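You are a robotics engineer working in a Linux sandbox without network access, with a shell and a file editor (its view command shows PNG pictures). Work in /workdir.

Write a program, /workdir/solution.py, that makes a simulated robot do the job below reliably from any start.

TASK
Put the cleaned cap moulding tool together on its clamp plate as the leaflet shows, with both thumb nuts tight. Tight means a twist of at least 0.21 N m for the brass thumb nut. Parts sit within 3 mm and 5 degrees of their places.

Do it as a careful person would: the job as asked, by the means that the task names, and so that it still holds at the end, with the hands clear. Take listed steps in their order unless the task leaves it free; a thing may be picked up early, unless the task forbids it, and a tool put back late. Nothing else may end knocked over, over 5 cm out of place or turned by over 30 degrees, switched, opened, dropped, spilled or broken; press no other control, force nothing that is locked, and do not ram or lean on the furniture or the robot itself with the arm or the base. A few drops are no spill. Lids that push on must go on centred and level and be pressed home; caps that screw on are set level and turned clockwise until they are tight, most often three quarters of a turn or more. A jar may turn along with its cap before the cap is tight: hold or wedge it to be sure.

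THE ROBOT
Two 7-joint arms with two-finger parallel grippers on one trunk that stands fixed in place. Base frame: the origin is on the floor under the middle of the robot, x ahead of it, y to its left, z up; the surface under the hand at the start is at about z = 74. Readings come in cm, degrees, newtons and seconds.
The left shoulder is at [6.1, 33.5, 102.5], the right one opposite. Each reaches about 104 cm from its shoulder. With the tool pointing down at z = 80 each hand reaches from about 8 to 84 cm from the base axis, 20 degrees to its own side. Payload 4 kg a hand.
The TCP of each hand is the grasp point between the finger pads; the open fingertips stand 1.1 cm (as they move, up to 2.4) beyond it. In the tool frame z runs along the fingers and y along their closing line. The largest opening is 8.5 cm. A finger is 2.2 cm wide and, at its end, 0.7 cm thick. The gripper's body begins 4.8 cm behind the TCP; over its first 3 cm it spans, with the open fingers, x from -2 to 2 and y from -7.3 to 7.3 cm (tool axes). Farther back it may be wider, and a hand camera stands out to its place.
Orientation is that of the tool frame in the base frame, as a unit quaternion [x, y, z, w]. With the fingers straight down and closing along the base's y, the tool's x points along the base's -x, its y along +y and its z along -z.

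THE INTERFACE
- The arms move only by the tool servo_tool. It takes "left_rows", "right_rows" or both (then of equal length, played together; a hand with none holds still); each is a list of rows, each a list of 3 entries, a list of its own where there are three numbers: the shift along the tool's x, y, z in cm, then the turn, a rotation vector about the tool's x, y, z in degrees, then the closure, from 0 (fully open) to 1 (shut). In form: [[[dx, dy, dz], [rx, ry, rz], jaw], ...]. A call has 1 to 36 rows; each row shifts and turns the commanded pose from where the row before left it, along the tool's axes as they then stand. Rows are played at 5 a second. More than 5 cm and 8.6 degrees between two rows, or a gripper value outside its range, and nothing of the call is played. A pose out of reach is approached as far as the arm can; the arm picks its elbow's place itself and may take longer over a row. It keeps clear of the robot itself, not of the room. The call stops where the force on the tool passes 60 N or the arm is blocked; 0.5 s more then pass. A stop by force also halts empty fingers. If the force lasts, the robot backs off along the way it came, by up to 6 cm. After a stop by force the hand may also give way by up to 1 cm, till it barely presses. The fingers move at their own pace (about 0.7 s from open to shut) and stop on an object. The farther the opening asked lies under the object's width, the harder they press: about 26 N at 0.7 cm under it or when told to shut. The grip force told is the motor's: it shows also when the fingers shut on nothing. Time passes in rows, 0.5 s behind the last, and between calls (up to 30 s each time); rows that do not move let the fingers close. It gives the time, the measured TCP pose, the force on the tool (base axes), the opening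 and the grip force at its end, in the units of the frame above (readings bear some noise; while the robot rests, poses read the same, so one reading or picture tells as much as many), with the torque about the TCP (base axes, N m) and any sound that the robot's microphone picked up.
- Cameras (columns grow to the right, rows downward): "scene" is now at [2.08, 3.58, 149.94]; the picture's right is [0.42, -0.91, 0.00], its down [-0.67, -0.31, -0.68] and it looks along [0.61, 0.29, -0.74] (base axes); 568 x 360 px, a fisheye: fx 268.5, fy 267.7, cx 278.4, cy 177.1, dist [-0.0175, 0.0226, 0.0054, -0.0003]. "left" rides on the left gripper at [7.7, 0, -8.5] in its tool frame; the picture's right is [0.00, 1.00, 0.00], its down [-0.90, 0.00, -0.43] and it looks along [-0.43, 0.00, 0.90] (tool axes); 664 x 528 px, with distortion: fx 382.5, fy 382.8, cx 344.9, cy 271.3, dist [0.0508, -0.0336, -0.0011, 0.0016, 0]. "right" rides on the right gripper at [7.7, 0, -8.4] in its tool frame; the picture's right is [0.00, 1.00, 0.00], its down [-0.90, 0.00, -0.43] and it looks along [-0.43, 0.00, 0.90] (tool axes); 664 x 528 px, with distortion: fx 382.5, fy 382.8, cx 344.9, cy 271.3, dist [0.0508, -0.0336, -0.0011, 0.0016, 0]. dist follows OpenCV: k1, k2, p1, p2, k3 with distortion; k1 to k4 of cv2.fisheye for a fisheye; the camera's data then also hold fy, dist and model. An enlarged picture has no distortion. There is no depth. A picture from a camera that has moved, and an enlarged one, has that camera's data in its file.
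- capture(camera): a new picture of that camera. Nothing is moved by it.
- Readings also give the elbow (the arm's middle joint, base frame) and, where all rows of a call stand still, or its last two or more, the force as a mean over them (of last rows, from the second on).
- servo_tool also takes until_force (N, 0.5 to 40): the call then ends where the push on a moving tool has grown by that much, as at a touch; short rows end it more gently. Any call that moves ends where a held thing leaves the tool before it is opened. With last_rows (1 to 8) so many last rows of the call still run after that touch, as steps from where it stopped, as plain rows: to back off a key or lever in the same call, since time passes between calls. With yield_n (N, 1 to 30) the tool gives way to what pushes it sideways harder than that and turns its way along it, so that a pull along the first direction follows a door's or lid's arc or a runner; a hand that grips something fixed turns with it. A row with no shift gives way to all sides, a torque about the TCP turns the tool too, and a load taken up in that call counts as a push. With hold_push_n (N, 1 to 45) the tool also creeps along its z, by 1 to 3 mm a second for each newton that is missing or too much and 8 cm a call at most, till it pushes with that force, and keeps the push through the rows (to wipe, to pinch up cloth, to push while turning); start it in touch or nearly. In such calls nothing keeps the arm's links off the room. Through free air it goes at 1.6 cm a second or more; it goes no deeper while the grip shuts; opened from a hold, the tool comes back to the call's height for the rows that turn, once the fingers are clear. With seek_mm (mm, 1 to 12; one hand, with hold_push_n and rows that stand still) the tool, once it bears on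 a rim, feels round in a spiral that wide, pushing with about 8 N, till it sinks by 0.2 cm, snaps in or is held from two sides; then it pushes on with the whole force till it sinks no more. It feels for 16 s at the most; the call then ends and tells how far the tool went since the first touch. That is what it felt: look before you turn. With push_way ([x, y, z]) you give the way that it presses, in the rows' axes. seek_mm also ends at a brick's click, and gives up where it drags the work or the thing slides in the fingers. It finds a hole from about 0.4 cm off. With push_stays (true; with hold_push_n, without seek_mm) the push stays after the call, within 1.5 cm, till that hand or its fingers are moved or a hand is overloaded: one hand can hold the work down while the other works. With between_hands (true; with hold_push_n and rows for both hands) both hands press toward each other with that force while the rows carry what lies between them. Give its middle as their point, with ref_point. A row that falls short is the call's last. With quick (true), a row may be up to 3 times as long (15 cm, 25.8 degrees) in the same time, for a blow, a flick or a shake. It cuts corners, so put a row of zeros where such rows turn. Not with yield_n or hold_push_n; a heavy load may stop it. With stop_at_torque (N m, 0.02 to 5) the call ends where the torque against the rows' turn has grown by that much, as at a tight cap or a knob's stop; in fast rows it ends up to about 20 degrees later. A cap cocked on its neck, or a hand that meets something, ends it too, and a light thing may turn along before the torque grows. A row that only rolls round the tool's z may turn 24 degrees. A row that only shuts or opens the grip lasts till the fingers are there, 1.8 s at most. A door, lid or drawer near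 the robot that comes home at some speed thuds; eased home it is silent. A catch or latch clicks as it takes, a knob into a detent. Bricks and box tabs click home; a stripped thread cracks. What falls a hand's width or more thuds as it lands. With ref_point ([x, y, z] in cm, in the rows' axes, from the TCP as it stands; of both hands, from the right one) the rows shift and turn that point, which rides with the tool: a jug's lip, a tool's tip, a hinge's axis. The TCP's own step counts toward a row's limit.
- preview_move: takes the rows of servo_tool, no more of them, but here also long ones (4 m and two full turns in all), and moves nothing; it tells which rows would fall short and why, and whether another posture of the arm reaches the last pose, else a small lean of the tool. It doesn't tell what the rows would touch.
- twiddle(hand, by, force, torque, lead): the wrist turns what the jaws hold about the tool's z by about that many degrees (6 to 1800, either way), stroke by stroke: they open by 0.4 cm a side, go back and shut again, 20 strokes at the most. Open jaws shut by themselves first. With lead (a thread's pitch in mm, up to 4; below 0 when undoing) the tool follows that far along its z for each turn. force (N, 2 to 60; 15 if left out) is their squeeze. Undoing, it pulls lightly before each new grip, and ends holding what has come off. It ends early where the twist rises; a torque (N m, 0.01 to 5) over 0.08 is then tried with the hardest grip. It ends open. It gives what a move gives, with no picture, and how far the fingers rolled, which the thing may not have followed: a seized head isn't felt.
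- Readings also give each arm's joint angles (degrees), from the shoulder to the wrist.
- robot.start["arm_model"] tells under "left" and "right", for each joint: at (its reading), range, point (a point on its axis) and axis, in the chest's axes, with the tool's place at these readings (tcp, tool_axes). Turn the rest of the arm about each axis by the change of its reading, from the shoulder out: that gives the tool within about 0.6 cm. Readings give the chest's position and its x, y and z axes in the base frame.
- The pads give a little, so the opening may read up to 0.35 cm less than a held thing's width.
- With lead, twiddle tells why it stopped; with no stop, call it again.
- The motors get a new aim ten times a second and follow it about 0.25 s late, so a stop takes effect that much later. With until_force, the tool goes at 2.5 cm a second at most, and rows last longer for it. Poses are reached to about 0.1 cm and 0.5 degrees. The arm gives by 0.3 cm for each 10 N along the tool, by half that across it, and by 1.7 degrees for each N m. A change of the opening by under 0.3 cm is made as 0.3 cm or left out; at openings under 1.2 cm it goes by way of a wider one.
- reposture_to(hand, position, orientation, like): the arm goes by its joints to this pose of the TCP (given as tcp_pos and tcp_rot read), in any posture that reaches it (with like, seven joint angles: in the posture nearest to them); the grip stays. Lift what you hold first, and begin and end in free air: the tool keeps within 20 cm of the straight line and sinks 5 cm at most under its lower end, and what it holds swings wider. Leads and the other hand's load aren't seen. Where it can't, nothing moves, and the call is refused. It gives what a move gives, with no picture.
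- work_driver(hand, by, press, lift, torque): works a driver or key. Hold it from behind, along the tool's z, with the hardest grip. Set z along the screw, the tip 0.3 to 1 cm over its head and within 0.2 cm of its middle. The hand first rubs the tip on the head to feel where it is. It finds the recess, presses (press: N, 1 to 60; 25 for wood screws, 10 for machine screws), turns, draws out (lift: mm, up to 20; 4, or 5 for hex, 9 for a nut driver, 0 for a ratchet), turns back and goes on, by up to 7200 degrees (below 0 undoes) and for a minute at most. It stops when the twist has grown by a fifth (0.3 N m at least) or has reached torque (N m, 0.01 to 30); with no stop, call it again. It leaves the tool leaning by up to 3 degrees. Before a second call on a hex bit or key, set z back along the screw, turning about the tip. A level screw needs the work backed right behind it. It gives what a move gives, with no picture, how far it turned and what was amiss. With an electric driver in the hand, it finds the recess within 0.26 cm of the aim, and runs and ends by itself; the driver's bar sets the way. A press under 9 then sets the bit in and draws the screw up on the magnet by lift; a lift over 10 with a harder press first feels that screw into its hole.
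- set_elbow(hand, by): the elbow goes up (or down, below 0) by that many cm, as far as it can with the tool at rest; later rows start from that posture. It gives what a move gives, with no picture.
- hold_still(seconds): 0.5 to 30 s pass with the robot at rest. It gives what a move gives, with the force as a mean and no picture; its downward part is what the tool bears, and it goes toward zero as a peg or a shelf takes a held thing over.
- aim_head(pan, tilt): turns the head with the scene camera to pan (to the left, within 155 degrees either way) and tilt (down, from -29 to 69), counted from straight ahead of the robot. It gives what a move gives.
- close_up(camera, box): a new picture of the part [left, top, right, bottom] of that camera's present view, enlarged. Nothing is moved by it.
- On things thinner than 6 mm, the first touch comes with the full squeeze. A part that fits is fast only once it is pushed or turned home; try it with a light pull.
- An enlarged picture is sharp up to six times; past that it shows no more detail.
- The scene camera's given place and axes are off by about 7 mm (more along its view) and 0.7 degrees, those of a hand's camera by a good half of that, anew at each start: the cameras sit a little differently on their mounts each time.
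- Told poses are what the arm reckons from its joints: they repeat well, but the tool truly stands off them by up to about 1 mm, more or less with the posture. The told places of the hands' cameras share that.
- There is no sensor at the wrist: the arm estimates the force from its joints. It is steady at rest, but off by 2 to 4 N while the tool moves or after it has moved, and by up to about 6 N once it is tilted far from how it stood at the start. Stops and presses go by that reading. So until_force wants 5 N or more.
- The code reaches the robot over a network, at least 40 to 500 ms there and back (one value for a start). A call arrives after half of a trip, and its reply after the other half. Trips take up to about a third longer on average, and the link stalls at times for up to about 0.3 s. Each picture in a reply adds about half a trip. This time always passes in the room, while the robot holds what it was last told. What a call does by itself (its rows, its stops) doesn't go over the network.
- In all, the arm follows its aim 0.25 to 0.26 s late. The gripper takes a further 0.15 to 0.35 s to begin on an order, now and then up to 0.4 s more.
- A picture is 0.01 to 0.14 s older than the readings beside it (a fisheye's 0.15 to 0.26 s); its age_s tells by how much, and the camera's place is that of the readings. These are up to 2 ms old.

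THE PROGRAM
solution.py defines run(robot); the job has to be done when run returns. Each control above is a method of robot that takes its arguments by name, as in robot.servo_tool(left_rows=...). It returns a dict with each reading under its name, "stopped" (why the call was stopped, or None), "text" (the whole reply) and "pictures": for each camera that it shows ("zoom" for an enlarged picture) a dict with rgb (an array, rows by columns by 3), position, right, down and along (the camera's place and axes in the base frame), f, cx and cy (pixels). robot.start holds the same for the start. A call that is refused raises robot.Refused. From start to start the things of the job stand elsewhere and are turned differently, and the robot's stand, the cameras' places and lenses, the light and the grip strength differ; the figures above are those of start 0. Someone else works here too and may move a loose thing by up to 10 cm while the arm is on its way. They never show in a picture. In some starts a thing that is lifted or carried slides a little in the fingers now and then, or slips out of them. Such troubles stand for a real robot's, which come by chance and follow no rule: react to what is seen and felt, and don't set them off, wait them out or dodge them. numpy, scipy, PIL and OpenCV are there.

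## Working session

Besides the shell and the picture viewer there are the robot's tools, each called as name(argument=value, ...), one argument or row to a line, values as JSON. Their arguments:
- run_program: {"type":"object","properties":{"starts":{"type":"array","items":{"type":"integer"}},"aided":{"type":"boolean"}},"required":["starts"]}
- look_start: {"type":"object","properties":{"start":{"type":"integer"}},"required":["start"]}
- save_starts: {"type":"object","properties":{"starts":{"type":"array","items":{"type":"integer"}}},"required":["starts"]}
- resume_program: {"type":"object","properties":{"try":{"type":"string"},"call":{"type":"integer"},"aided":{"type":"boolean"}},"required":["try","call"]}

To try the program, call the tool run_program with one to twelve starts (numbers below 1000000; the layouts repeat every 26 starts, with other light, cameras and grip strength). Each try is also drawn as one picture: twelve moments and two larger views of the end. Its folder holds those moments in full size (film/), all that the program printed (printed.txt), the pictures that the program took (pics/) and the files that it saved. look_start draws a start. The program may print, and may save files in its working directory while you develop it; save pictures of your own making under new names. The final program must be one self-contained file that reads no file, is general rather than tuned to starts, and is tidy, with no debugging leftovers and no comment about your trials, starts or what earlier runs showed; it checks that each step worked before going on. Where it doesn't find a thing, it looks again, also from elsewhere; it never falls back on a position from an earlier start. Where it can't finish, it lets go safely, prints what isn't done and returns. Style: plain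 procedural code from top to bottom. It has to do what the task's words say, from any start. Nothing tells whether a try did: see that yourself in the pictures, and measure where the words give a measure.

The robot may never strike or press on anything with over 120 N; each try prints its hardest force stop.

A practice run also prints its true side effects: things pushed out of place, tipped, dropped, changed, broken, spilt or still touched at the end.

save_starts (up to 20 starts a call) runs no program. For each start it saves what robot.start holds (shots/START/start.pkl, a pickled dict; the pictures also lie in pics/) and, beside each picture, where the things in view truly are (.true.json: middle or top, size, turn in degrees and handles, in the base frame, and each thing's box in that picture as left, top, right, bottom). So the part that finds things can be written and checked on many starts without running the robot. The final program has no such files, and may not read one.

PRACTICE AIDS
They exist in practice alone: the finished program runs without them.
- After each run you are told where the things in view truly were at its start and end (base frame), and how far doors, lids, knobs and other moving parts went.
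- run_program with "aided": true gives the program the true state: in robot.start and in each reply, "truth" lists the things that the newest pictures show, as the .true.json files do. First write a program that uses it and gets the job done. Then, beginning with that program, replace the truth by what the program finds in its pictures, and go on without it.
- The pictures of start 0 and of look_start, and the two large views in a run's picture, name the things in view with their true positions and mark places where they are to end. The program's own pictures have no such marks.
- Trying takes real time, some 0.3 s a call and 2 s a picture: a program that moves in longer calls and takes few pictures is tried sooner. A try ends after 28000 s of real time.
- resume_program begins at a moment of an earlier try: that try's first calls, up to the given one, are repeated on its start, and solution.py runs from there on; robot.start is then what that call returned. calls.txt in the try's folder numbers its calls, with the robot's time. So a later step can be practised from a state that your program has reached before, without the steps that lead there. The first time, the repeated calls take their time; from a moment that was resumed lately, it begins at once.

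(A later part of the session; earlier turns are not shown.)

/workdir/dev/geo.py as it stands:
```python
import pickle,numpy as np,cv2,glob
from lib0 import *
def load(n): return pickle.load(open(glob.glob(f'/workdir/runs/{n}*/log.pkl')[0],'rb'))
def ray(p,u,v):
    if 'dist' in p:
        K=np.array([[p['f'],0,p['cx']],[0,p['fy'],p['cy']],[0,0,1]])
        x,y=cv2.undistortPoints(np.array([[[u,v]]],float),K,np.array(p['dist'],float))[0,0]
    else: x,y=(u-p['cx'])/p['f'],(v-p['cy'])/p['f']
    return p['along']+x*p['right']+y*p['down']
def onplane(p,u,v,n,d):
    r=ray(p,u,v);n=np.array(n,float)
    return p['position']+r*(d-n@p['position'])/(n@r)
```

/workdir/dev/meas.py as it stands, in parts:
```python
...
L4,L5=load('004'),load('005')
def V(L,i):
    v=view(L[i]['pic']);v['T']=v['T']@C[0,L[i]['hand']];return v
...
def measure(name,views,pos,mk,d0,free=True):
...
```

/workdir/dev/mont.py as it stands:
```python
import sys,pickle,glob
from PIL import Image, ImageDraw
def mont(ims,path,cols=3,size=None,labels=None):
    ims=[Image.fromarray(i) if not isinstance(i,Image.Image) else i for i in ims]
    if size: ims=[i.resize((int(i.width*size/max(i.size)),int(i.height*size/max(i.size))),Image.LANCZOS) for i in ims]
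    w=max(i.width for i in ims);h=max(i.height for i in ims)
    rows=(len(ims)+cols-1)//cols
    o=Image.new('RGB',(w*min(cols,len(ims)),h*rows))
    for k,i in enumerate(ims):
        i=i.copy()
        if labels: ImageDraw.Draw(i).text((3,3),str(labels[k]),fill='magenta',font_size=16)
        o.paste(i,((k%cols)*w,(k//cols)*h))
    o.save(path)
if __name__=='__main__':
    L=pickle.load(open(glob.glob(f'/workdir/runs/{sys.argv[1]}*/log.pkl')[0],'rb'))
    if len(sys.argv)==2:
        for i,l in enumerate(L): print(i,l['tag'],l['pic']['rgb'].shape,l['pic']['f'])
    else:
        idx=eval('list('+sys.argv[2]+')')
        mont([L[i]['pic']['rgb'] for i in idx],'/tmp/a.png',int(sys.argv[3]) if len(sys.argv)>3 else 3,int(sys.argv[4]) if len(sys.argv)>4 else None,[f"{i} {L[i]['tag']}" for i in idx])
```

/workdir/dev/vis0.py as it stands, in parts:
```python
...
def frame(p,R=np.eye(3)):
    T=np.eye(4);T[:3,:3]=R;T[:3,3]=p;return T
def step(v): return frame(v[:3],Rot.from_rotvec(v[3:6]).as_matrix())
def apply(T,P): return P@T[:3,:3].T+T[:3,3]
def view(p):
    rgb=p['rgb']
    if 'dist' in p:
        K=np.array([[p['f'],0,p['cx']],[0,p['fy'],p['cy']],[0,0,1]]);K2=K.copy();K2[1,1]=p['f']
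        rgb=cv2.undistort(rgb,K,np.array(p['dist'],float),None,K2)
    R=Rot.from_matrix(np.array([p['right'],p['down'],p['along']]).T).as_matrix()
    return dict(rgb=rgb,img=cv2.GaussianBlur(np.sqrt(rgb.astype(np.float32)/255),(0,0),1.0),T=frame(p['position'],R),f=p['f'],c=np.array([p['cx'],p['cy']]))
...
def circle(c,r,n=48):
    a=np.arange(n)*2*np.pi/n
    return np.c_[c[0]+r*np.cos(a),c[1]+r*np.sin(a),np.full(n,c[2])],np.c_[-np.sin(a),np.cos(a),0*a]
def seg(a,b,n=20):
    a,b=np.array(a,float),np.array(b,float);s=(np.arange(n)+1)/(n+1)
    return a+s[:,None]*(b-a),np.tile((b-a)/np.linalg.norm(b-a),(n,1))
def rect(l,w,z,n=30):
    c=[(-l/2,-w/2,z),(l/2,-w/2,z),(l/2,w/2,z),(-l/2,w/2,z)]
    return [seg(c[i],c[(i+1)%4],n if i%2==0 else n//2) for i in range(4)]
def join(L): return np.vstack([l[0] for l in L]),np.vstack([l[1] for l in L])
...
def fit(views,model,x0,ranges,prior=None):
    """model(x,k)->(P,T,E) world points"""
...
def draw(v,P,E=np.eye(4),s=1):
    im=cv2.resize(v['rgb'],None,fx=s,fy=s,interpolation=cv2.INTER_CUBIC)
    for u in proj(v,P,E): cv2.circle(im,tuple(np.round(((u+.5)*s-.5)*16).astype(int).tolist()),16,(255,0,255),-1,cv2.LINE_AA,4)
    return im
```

View /tmp/b.png

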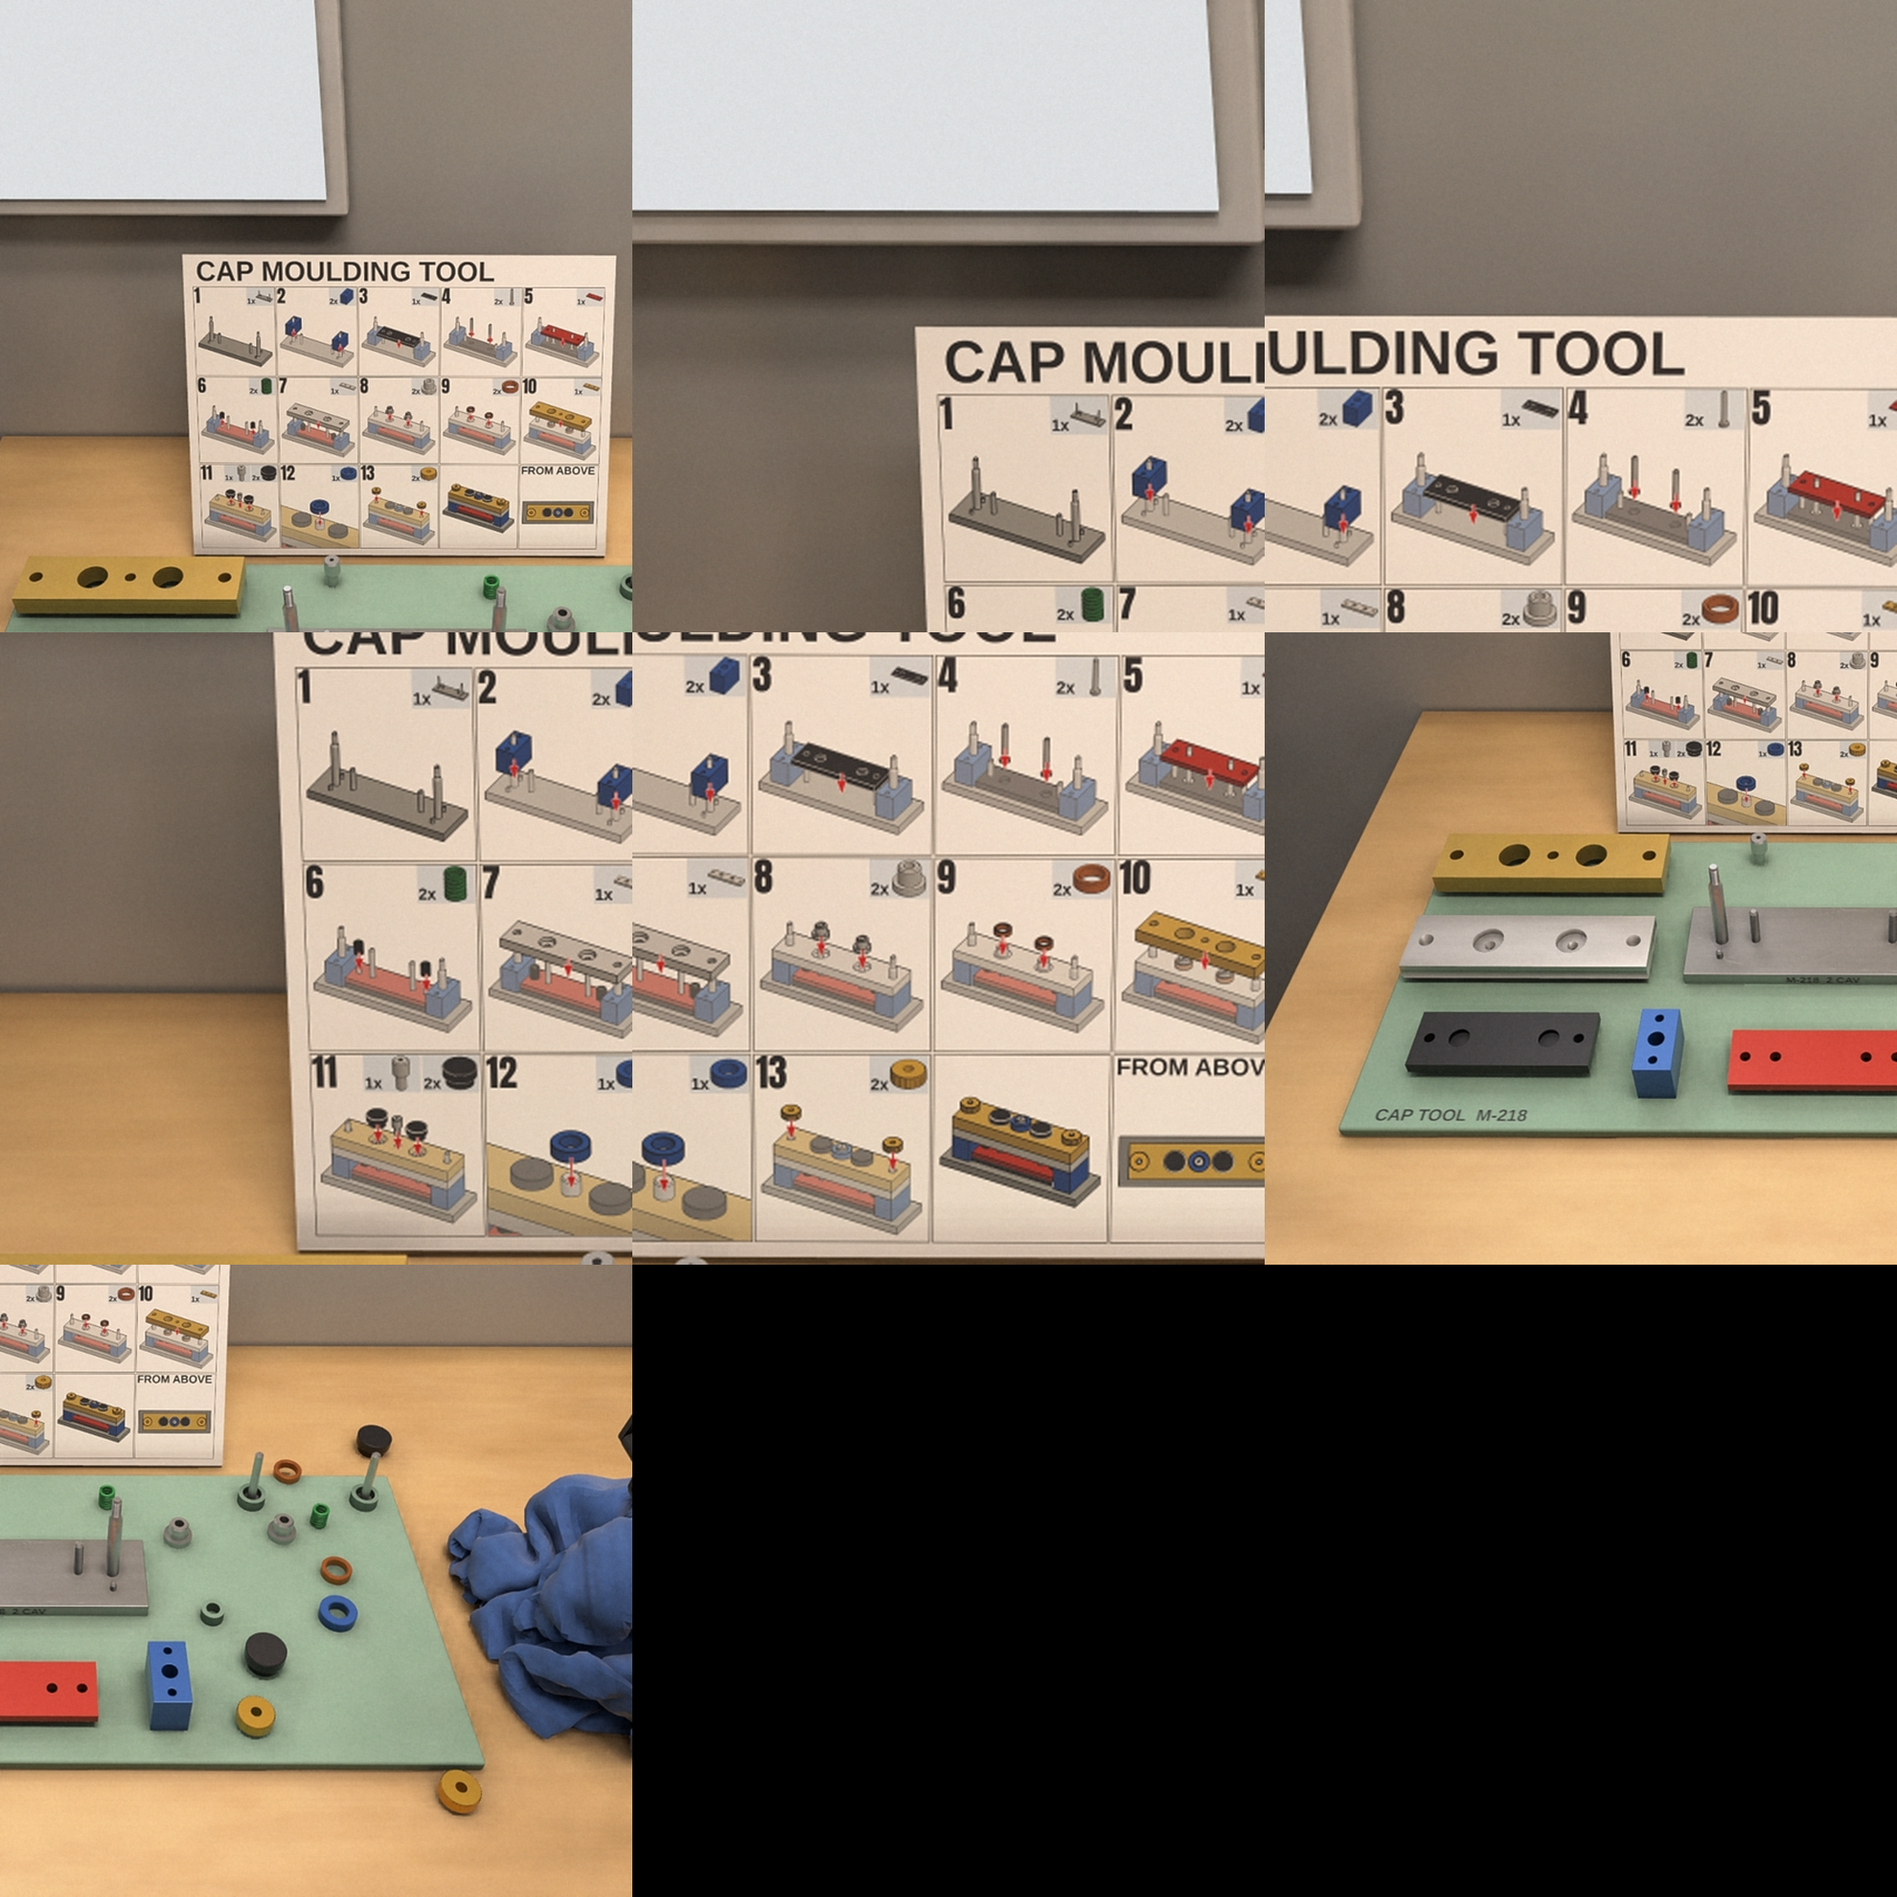

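View /tmp/a.png

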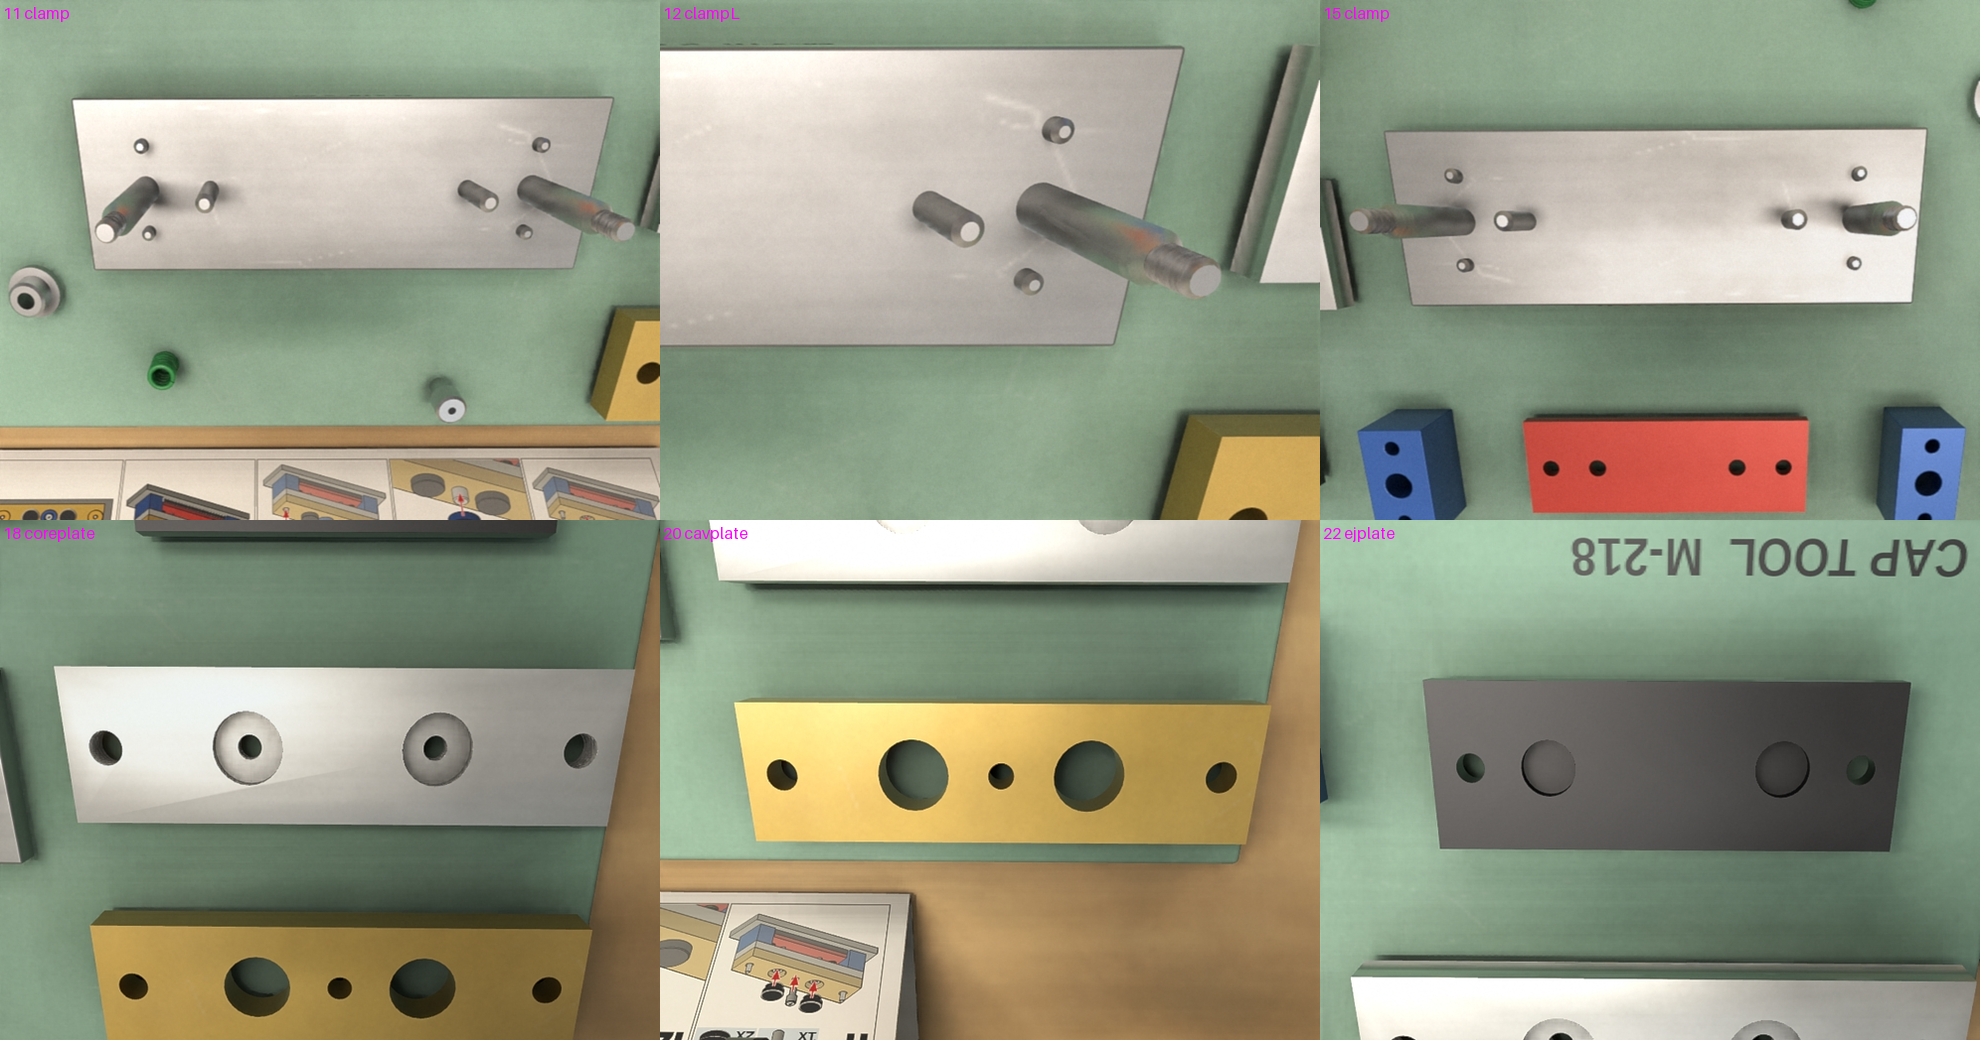

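```bash
cd /workdir/dev; cat > meas3.py <<'EOF'
from meas import *
RZ=Rot.from_euler('z',90,degrees=True).as_matrix()
def plate(name,views,pos,l,w,holes,yaw=90,free=False,rng=(16,10,6,4,3,3)):
    # holes: list of (a, r, dz) mirrored
    d0=np.array([l,w]+[v for h in holes for v in h],float)
    def mk(d):
        L=rect(d[0],d[1],0)
        for a,r,z in d[2:].reshape(-1,3):
            for s in(-1,1): L.append(circle((s*a,0,z),r,32))
        return join(L)
    T0=frame(pos,Rot.from_euler('z',yaw,degrees=True).as_matrix());n=6*len(views)
    def model(x,k):
        P,T=mk(x[n:]);A=T0@step(x[6*k:6*k+6]);return apply(A,P),T@A[:3,:3].T,np.eye(4)
    w8=np.array([1e4,1e4 if not free else 1]+[v for h in holes for v in (1,1,1e4 if h[2]==0 else 1)])
    x=np.r_[np.zeros(n),d0]
    x,f=fit(views,model,x,rng[:3],prior=lambda x:np.r_[(x[n:]-d0)*1e4,x[:n].reshape(-1,6)[:,3:5].ravel()*1e4])
    x,f=fit(views,model,x,rng[1:],prior=lambda x:np.r_[(x[n:]-d0)*w8,x[:n].reshape(-1,6)[:,3:5].ravel()*1e2])
    print(name,[ (T0@step(x[6*k:6*k+6]))[:3,3].round(2) for k in range(len(views))],x[n:n+2],x[n+2:].reshape(-1,3).round(3).tolist(),np.median(abs(f)).round(2))
    return [draw(v,model(x,k)[0]) for k,v in enumerate(views)]
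if __name__=='__main__':
    ims=[]
    ims+=plate('core',[V(L4,18)],(63.2,28.5,77.6),21,5.6,[(9,.64,0),(3.6,1.33,0),(3.6,.45,-.7)])
    ims+=plate('cav',[V(L4,20)],(73,28.5,78),21,5.6,[(9,.64,0),(3.6,1.42,0),(0,.53,0)])
    ims+=plate('ej',[V(L4,22)],(53.7,28.5,77),14.4,5,[(6,.43,0),(3.6,.85,0)])
    ims+=plate('clamp',[V(L4,11),V(L4,15)],(64.2,3,76.5),24,7.6,[],free=True)
    mont(ims,'/tmp/a.png',3,660)
EOF
OMP_NUM_THREADS=1 python3 meas3.py; python3 mont.py 005 "[9,10,12,13,14,6]" 3 660; cp /tmp/a.png /tmp/b.png; OMP_NUM_THREADS=1 python3 meas3.py >/dev/null; python3 -c "
import json,glob
for f in sorted(glob.glob('/workdir/shots/0/pics/*.true.json')):
    d=json.load(open(f));print(f,type(d))
    for t in (d if isinstance(d,list) else d.get('things',d)): print('  ',str(t)[:230])
    break
"
```

```text
core [array([63.2 , 28.51, 77.57])] [21.   5.6] [[8.985, 0.611, 0.0], [3.589, 1.324, -0.0], [3.598, 0.438, -0.771]] 0.08
cav [array([73.03, 28.52, 78.  ])] [21.   5.6] [[8.995, 0.617, 0.0], [3.598, 1.427, 0.0], [-0.0, 0.514, 0.0]] 0.05
ej [array([53.73, 28.5 , 76.97])] [14.4  5. ] [[5.994, 0.432, -0.0], [3.595, 0.839, -0.0]] 0.1
clamp [array([64.28,  3.11, 76.34]), array([64.26,  3.04, 76.3 ])] [24.     7.486] [] 0.05
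/workdir/shots/0/pics/000_left.true.json <class 'dict'>
   {'name': 'ejector plate', 'centre': [53.7, 28.5, 76.5], 'size': [14.4, 5.0, 1.0], 'yaw': -90.0, 'tilt': 0, 'foot_top_z': [76.0, 77.0], 'box': [402, 232, 535, 275]}
   {'name': 'retainer plate', 'centre': [52.2, 3.0, 76.4], 'size': [14.4, 5.0, 0.8], 'yaw': -90.0, 'tilt': 0, 'foot_top_z': [76.0, 76.8], 'box': [183, 218, 312, 261]}
   {'name': 'core plate', 'centre': [63.2, 28.5, 76.8], 'size': [21.0, 5.6, 1.6], 'yaw': -90.0, 'tilt': 0, 'foot_top_z': [76.0, 77.6], 'box': [373, 300, 547, 345]}
   {'name': 'cavity plate', 'centre': [73.0, 28.5, 77.0], 'size': [21.0, 5.6, 2.0], 'yaw': -90.0, 'tilt': 0, 'foot_top_z': [76.0, 78.0], 'box': [371, 361, 490, 405]}
   {'name': 'riser block', 'centre': [52.2, 15.8, 77.2], 'size': [3.0, 5.6, 4.0], 'yaw': -90.0, 'tilt': 0, 'foot_top_z': [75.2, 79.2], 'box': [346, 215, 373, 272]}
   {'name': 'ejector pin', 'centre': [74.0, -19.9, 78.4], 'size': [1.6, 1.6, 6.5], 'yaw': -90.0, 'tilt': 0, 'foot_top_z': [75.2, 81.7], 'box': [78, 377, 110, 412]}
   {'name': 'return spring', 'centre': [73.5, -6.0, 76.3], 'size': [1.6, 1.6, 2.1], 'yaw': -150.0, 'tilt': 0, 'foot_top_z': [75.2, 77.3]}
   {'name': 'core insert', 'centre': [69.3, -12.4, 76.2], 'size': [2.6, 2.6, 2.1], 'yaw': -26.0, 'tilt': 0, 'foot_top_z': [75.2, 77.3], 'box': [140, 343, 160, 365]}
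   {'name': 'stripper ring', 'centre': [65.2, -26.2, 75.6], 'size': [2.7, 2.7, 0.9], 'yaw': -91.0, 'tilt': 0, 'foot_top_z': [75.2, 76.1], 'box': [29, 317, 55, 337]}
   {'name': 'cavity insert', 'centre': [55.7, -18.2, 76.2], 'size': [3.4, 3.4, 2.0], 'yaw': 0.0, 'tilt': 0, 'foot_top_z': [75.2, 77.2], 'box': [58, 251, 95, 280]}
   {'name': 'riser block', 'centre': [52.2, -9.8, 77.2], 'size': [3.0, 5.6, 4.0], 'yaw': -90.0, 'tilt': 0, 'foot_top_z': [75.2, 79.2], 'box': [108, 212, 163, 270]}
   {'name': 'ejector pin', 'centre': [74.0, -30.7, 78.4], 'size': [1.6, 1.6, 6.5], 'yaw': -90.0, 'tilt': 0, 'foot_top_z': [75.2, 81.7], 'box': [-5, 377, 34, 411]}
   {'name': 'return spring', 'centre': [71.2, -25.8, 76.3], 'size': [1.6, 1.6, 2.1], 'yaw': 161.0, 'tilt': 0, 'foot_top_z': [75.2, 77.3], 'box': [45, 356, 66, 375]}
   {'name': 'core insert', 'centre': [69.8, -22.1, 76.2], 'size': [2.6, 2.6, 2.1], 'yaw': 2.0, 'tilt': 0, 'foot_top_z': [75.2, 77.3], 'box': [68, 345, 94, 367]}
   {'name': 'stripper ring', 'centre': [77.6, -24.0, 75.6], 'size': [2.7, 2.7, 0.9], 'yaw': 26.0, 'tilt': 0, 'foot_top_z': [75.2, 76.1], 'box': [73, 388, 96, 406]}
   {'name': 'cavity insert', 'centre': [82.4, -33.7, 75.0], 'size': [3.4, 3.4, 2.0], 'yaw': -33.0, 'tilt': 0, 'foot_top_z': [74.0, 76.0], 'box': [17, 406, 47, 431]}
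```

View /tmp/b.png

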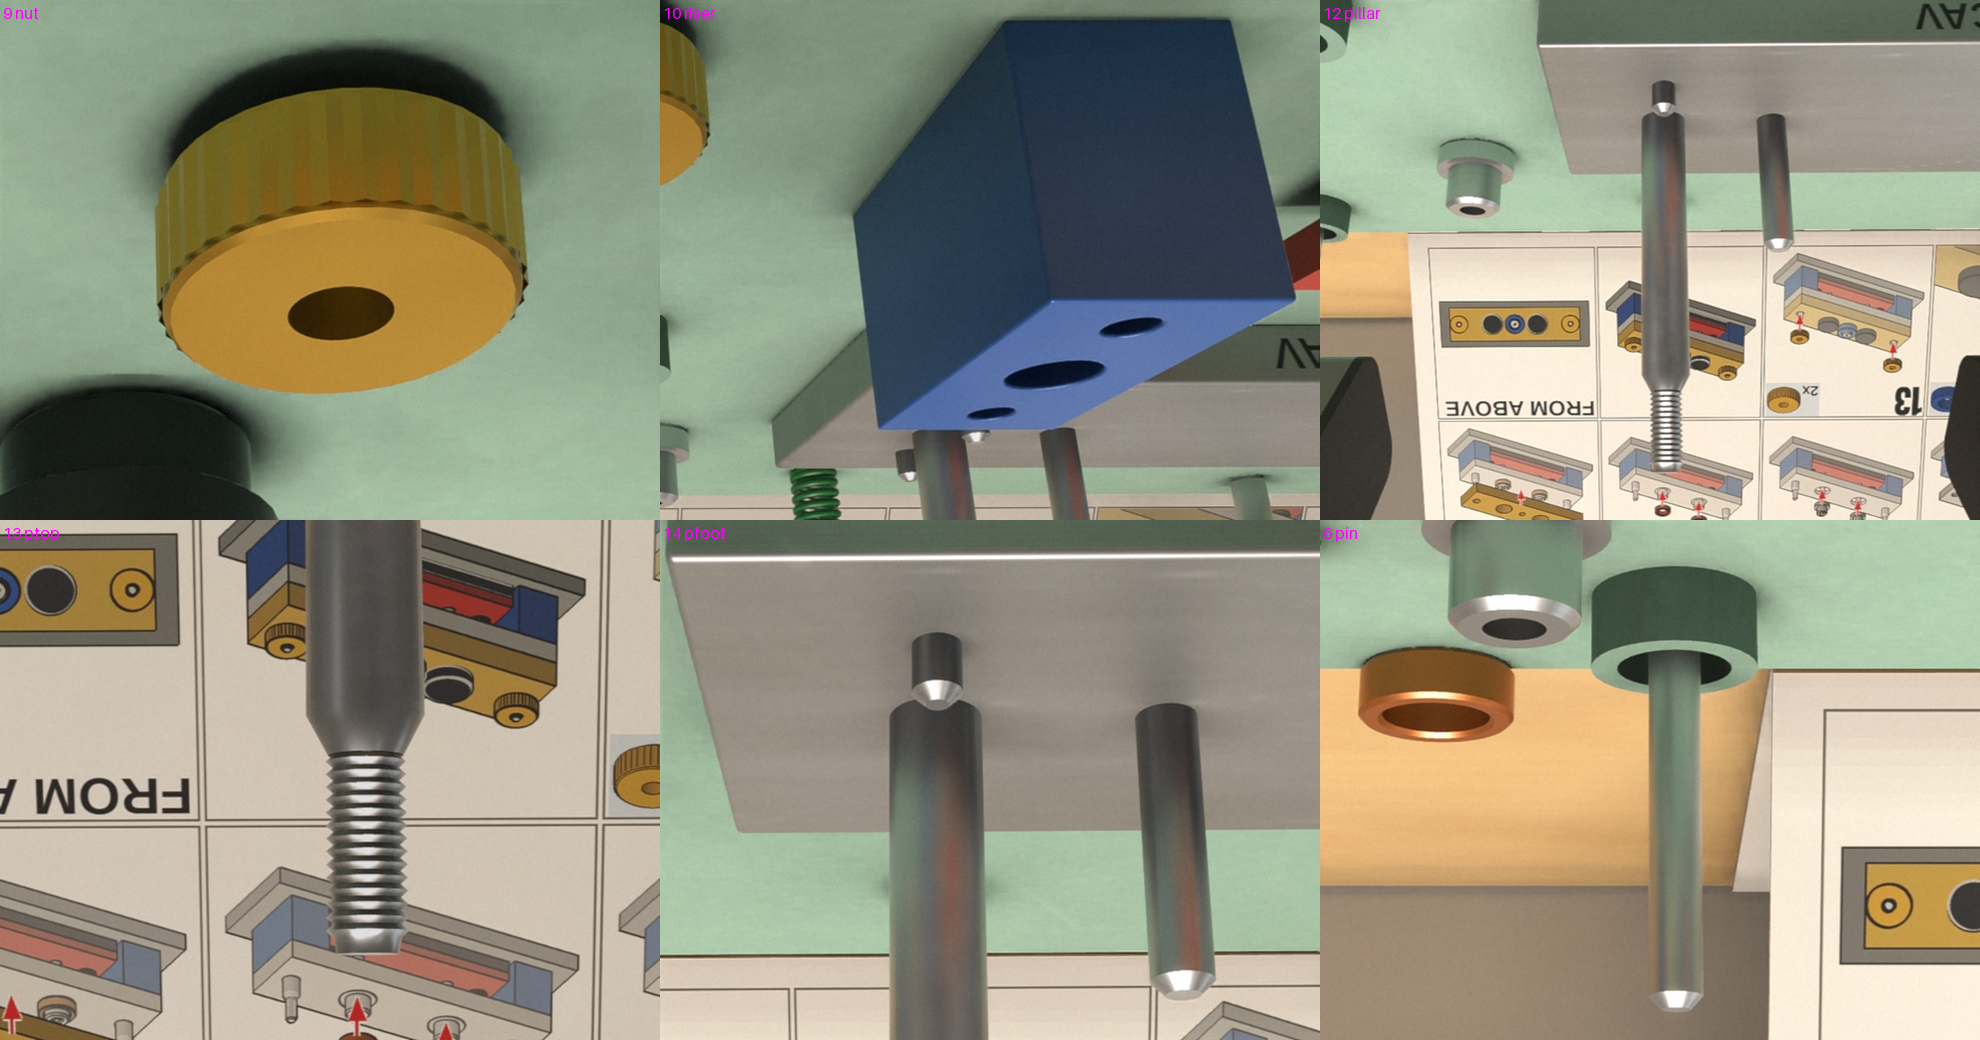

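```bash
cd /workdir/dev; cat > meas4.py <<'EOF'
from meas3 import *
ims=[];A=np.array
ims+=measure('nut',[V(L5,9)],A((49.9,-16.5,75.2)),lambda R,H,h,r,b:[(b,0),(.6,0),(.6,h),(R,h),(R,H-.08),(r,H),(b,H)],[1.5,1.55,.3,1.4,.41]) if 0 else []
v=V(L5,9)
def onz(v,u,z):
    d=v['T'][:3,:3]@np.r_[(A(u)-v['c'])/v['f'],1];return v['T'][:3,3]+d*(z-v['T'][2,3])/d[2]
def onx(v,u,x):
    d=v['T'][:3,:3]@np.r_[(A(u)-v['c'])/v['f'],1];return v['T'][:3,3]+d*(x-v['T'][0,3])/d[0]
k=664/660
p=onz(v,(341*k,313*k),76.7);print(p)
v0=V(L4,0);v6=V(L4,6)
ims+=measure('nut',[v],A((p[0],p[1],75.2)),lambda R,H,h,r,b:[(b,0),(.6,0),(.6,h),(R,h),(R,H-.08),(r,H),(b,H)],[1.5,1.5,.3,1.4,.41])
v=V(L5,13)
for u in [(307,715),(424,715),(327,752),(406,752),(327,925),(407,925),(335,952),(400,952),(365,759),(365,925)]:
    print('ptop',u,onx(v,(u[0]*k,(u[1]-520)*k),64.2))
v=V(L5,14)
for u in [(890,715),(982,715),(1136,715),(1198,715),(1153,982),(1216,982),(1166,993),(1203,993)]:
    print('foot',u,onx(v,((u[0]-660)*k,(u[1]-520)*k),64.2))
for u in [(912,643),(962,643),(912,690),(962,690),(925,705),(950,705)]:
    print('dowel',u,onx(v,((u[0]-660)*k,(u[1]-520)*k),64.2-1.9))
# riser
import meas3
def riser(views,pos):
    d0=A([.62,1.9,.33])
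    T0=frame(pos)
    def model(x,k):
        d=x[6:];P,T=join(rect(5.6,3,0)+[circle((0,0,0),d[0],32)]+[circle((s*d[1],0,0),d[2],24) for s in(-1,1)]);B=T0@step(x[:6]);return apply(B,P),T@B[:3,:3].T,np.eye(4)
    x,f=fit(views,model,np.r_[np.zeros(6),d0],(12,8,5,3,3),prior=lambda x:np.r_[x[3:5]*1e3,(x[6:]-d0)*10]);print('riser',x)
    return [draw(v,model(x,0)[0]) for v in views]
ims+=riser([V(L5,10)],(52.2,-9.8,79.2))
mont(ims,'/tmp/a.png',2,660)
EOF
OMP_NUM_THREADS=1 python3 meas4.py
```

```text
[ 50.336 -16.595  76.7  ]
nut pos [ 50.305 -16.606  75.203] dims [1.507 1.524 0.323 1.399 0.431] res 0.16
ptop (307, 715) [64.2   -6.594 83.67 ]
ptop (424, 715) [64.2   -5.415 83.68 ]
ptop (327, 752) [64.2   -6.395 84.04 ]
ptop (406, 752) [64.2   -5.604 84.047]
ptop (327, 925) [64.2   -6.408 85.698]
ptop (407, 925) [64.2   -5.631 85.704]
ptop (335, 952) [64.2   -6.333 85.949]
ptop (400, 952) [64.2   -5.704 85.954]
ptop (365, 759) [64.2   -6.016 84.112]
ptop (365, 925) [64.2   -6.039 85.701]
foot (890, 715) [64.2   -6.57  76.615]
foot (982, 715) [64.2   -5.375 76.628]
foot (1136, 715) [64.2   -3.378 76.65 ]
foot (1198, 715) [64.2   -2.574 76.659]
foot (1153, 982) [64.2   -3.369 80.297]
foot (1216, 982) [64.2   -2.6   80.304]
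foot (1166, 993) [64.2   -3.219 80.44 ]
foot (1203, 993) [64.2   -2.768 80.444]
dowel (912, 643) [62.3   -6.278 76.65 ]
dowel (962, 643) [62.3   -5.683 76.657]
dowel (912, 690) [62.3   -6.284 77.279]
dowel (962, 690) [62.3   -5.695 77.285]
dowel (925, 705) [62.3   -6.133 77.478]
dowel (950, 705) [62.3   -5.84  77.481]
riser [ 0.194  0.054 -0.003 -0.    -0.006 -0.007  0.628  1.892  0.327]
```

View /tmp/a.png

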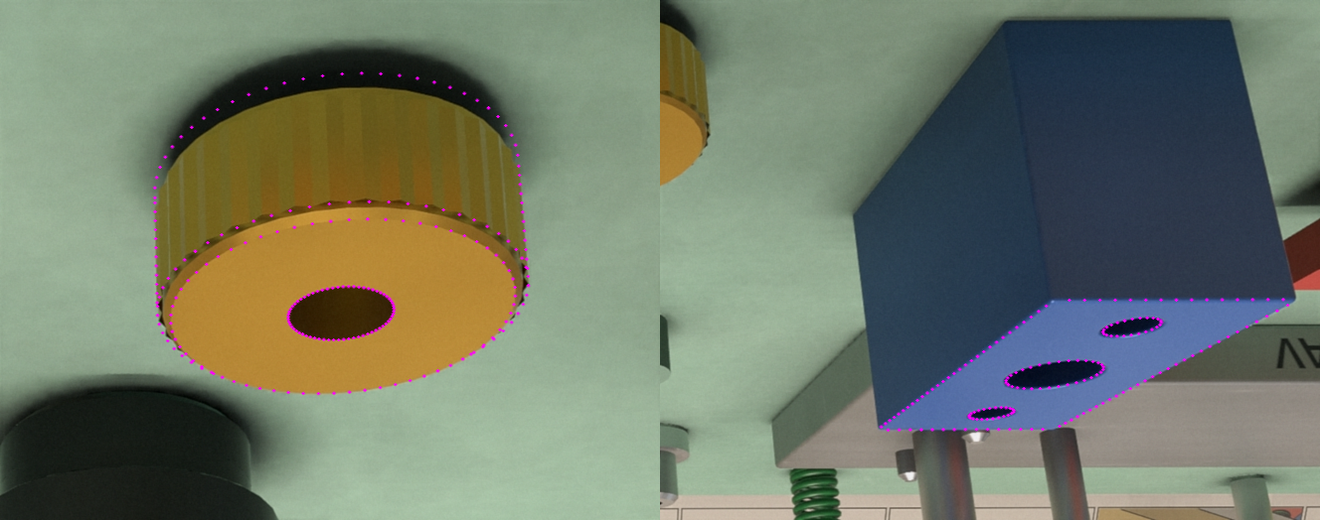

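```bash
cd /workdir/dev
python3 -c "
import pickle,numpy as np
s=pickle.load(open('../shots/0/start.pkl','rb'))
print([k for k in s])
for h in('left','right'):
    m=s['arm_model'][h];print(h,{k:v for k,v in m.items() if k!='joints'} if isinstance(m,dict) else '')
    for j in m['joints']: print(j)
print(s['text'][:600] if 'text' in s else '')
print({k:(v if k!='rgb' else v.shape) for k,v in s['pictures']['right'].items()})
"; python3 mont.py 005 "[20,21,24,26,28,30]" 3 660; cp /tmp/a.png /tmp/b.png; python3 mont.py 006_start0 | head -20 | tr '\n' ';'
```

```text
['stopped', 'text', 'time', 'left_tcp_pos', 'left_tcp_rot', 'left_ft_force', 'left_moment', 'left_finger_gap', 'left_grasp_force', 'left_joint angles', 'left_elbow', 'right_tcp_pos', 'right_tcp_rot', 'right_ft_force', 'right_moment', 'right_finger_gap', 'right_grasp_force', 'right_joint angles', 'right_elbow', 'chest position', 'chest axes', 'head pan, tilt', 'pictures', 'arm_model']
left {'at': [6.99, 16.41, -26.18, 79.67, 7.19, 85.57, 147.16], 'range': [[-175.0, 175.0], [-126.0, 126.0], [-175.0, 175.0], [2.0, 145.0], [-175.0, 175.0], [-117.0, 117.0], [-175.0, 175.0]], 'point': [[6.0, 33.0, -12.84], [6.07, 33.53, 0.0], [12.04, 33.44, 20.18], [17.6, 32.18, 40.44], [34.73, 20.39, 38.91], [43.6, 14.66, 38.09], [43.59, 14.65, 21.34]], 'axis': [[0.0, 0.0, -1.0], [0.1217, 0.9926, 0.0], [0.2804, -0.0344, 0.9593], [0.5293, 0.8392, -0.1246], [0.8381, -0.5401, -0.0773], [0.5417, 0.8406, 0.0001], [-0.0001, 0.0002, -1.0]], 'slides': [False, False, False, False, False, False, False], 'tcp': [43.59, 14.65, 7.14], 'tool_axes': [[-1.0, -0.0008, 0.0001], [-0.0008, 1.0, 0.0002], [-0.0001, 0.0002, -1.0]]}
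0 fopen (528, 664, 3) 382.5;1 fopenz (524, 664, 3) 597.9;2 fshut (524, 664, 3) 1342.8;3 cal (524, 664, 3) 864.5;4 cal (524, 664, 3) 864.5;5 cal (524, 664, 3) 864.5;6 cal (524, 664, 3) 864.5;7 cal (524, 664, 3) 864.8;8 cal (524, 664, 3) 868.2;9 cal (524, 664, 3) 864.5;10 cal (524, 664, 3) 864.5;11 cal (524, 664, 3) 867.9;12 fopen (528, 664, 3) 382.5;13 fopenz (524, 664, 3) 597.9;14 fshut (524, 664, 3) 1342.8;15 cal (524, 664, 3) 864.2;16 cal (524, 664, 3) 867.9;17 cal (524, 664, 3) 864.5;18 cal (524, 664, 3) 864.5;19 cal (524, 664, 3) 864.5;Traceback (most recent call last):
  File "<string>", line 7, in <module>
    for j in m['joints']: print(j)
             ~^^^^^^^^^^
KeyError: 'joints'
```

View /tmp/b.png

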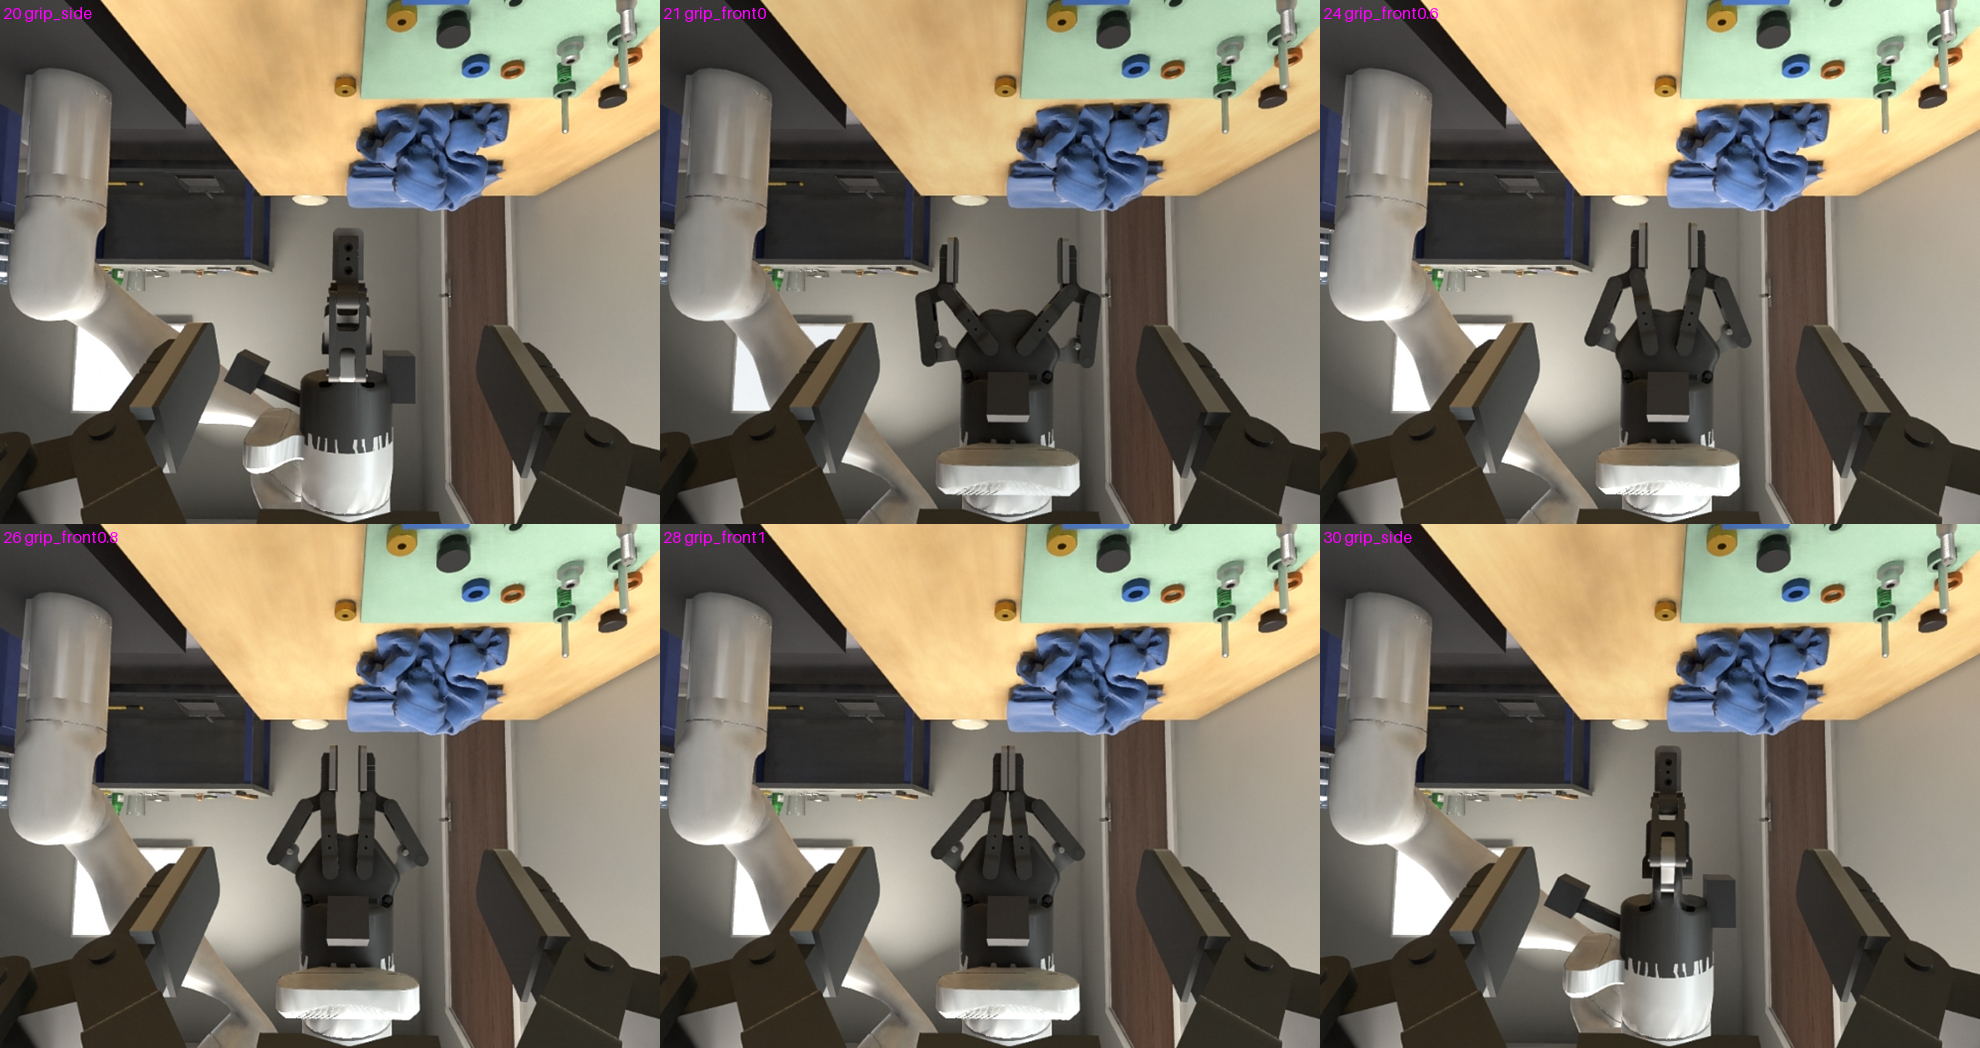

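```bash
cd /workdir/dev; cat > fing.py <<'EOF'
from vis0 import *
from mont import mont
import pickle
np.set_printoptions(suppress=True,precision=3,linewidth=170)
C=pickle.load(open('cal1.pkl','rb'))
def tcp(r,h): return frame(r[h+'_tcp_pos'],Rot.from_quat(r[h+'_tcp_rot']).as_matrix())
def pad(g,tip,w,th,r):
    L=[]
    for s in(-1,1):
        L+=[seg((-w,s*g,tip-r),(-w,s*g,tip-3.2),14),seg((w,s*(g+th),tip-r),(w,s*(g+th),tip-1.2),8),seg((w-r,s*g,tip),(-w+r,s*g,tip),8),seg((w,s*g,tip-r),(w,s*g,tip-3.2),14)]
    return join(L)
ims=[]
for s in(0,1,4,5,6,12):
    L=pickle.load(open(f'/workdir/runs/006_start{s}/log.pkl','rb'))
    for l in L:
        if l['tag']!='fopenz':continue
        h=l['hand'];v=view(l['pic']);v['T']=np.linalg.inv(tcp(l['last'],h))@v['T']@C[s,h]
        P,T=pad(4.26,1.1,1.1,.7,.5)
        ims.append(draw(v,P)[150:480]);print(s,h,l['last'][h+'_finger_gap'],v['T'][:3,3])
mont(ims[:6],'/tmp/a.png',2)
EOF
OMP_NUM_THREADS=1 python3 fing.py
```

```text
0 right 8.52 [ 7.294 -0.356 -8.24 ]
0 left 8.52 [ 7.681 -0.052 -9.023]
1 right 8.53 [ 7.944 -0.189 -7.823]
1 left 8.53 [ 7.706  0.027 -8.964]
4 right 8.53 [ 7.979 -0.457 -8.349]
4 left 8.53 [ 7.656  0.098 -8.478]
5 right 8.5 [ 8.22  -0.396 -8.618]
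5 left 8.5 [ 7.795  0.178 -8.097]
6 right 8.51 [ 7.807 -0.199 -9.146]
6 left 8.51 [ 8.017  0.014 -8.51 ]
12 right 8.53 [ 7.007  0.393 -8.202]
12 left 8.53 [ 7.779  0.209 -8.193]
```

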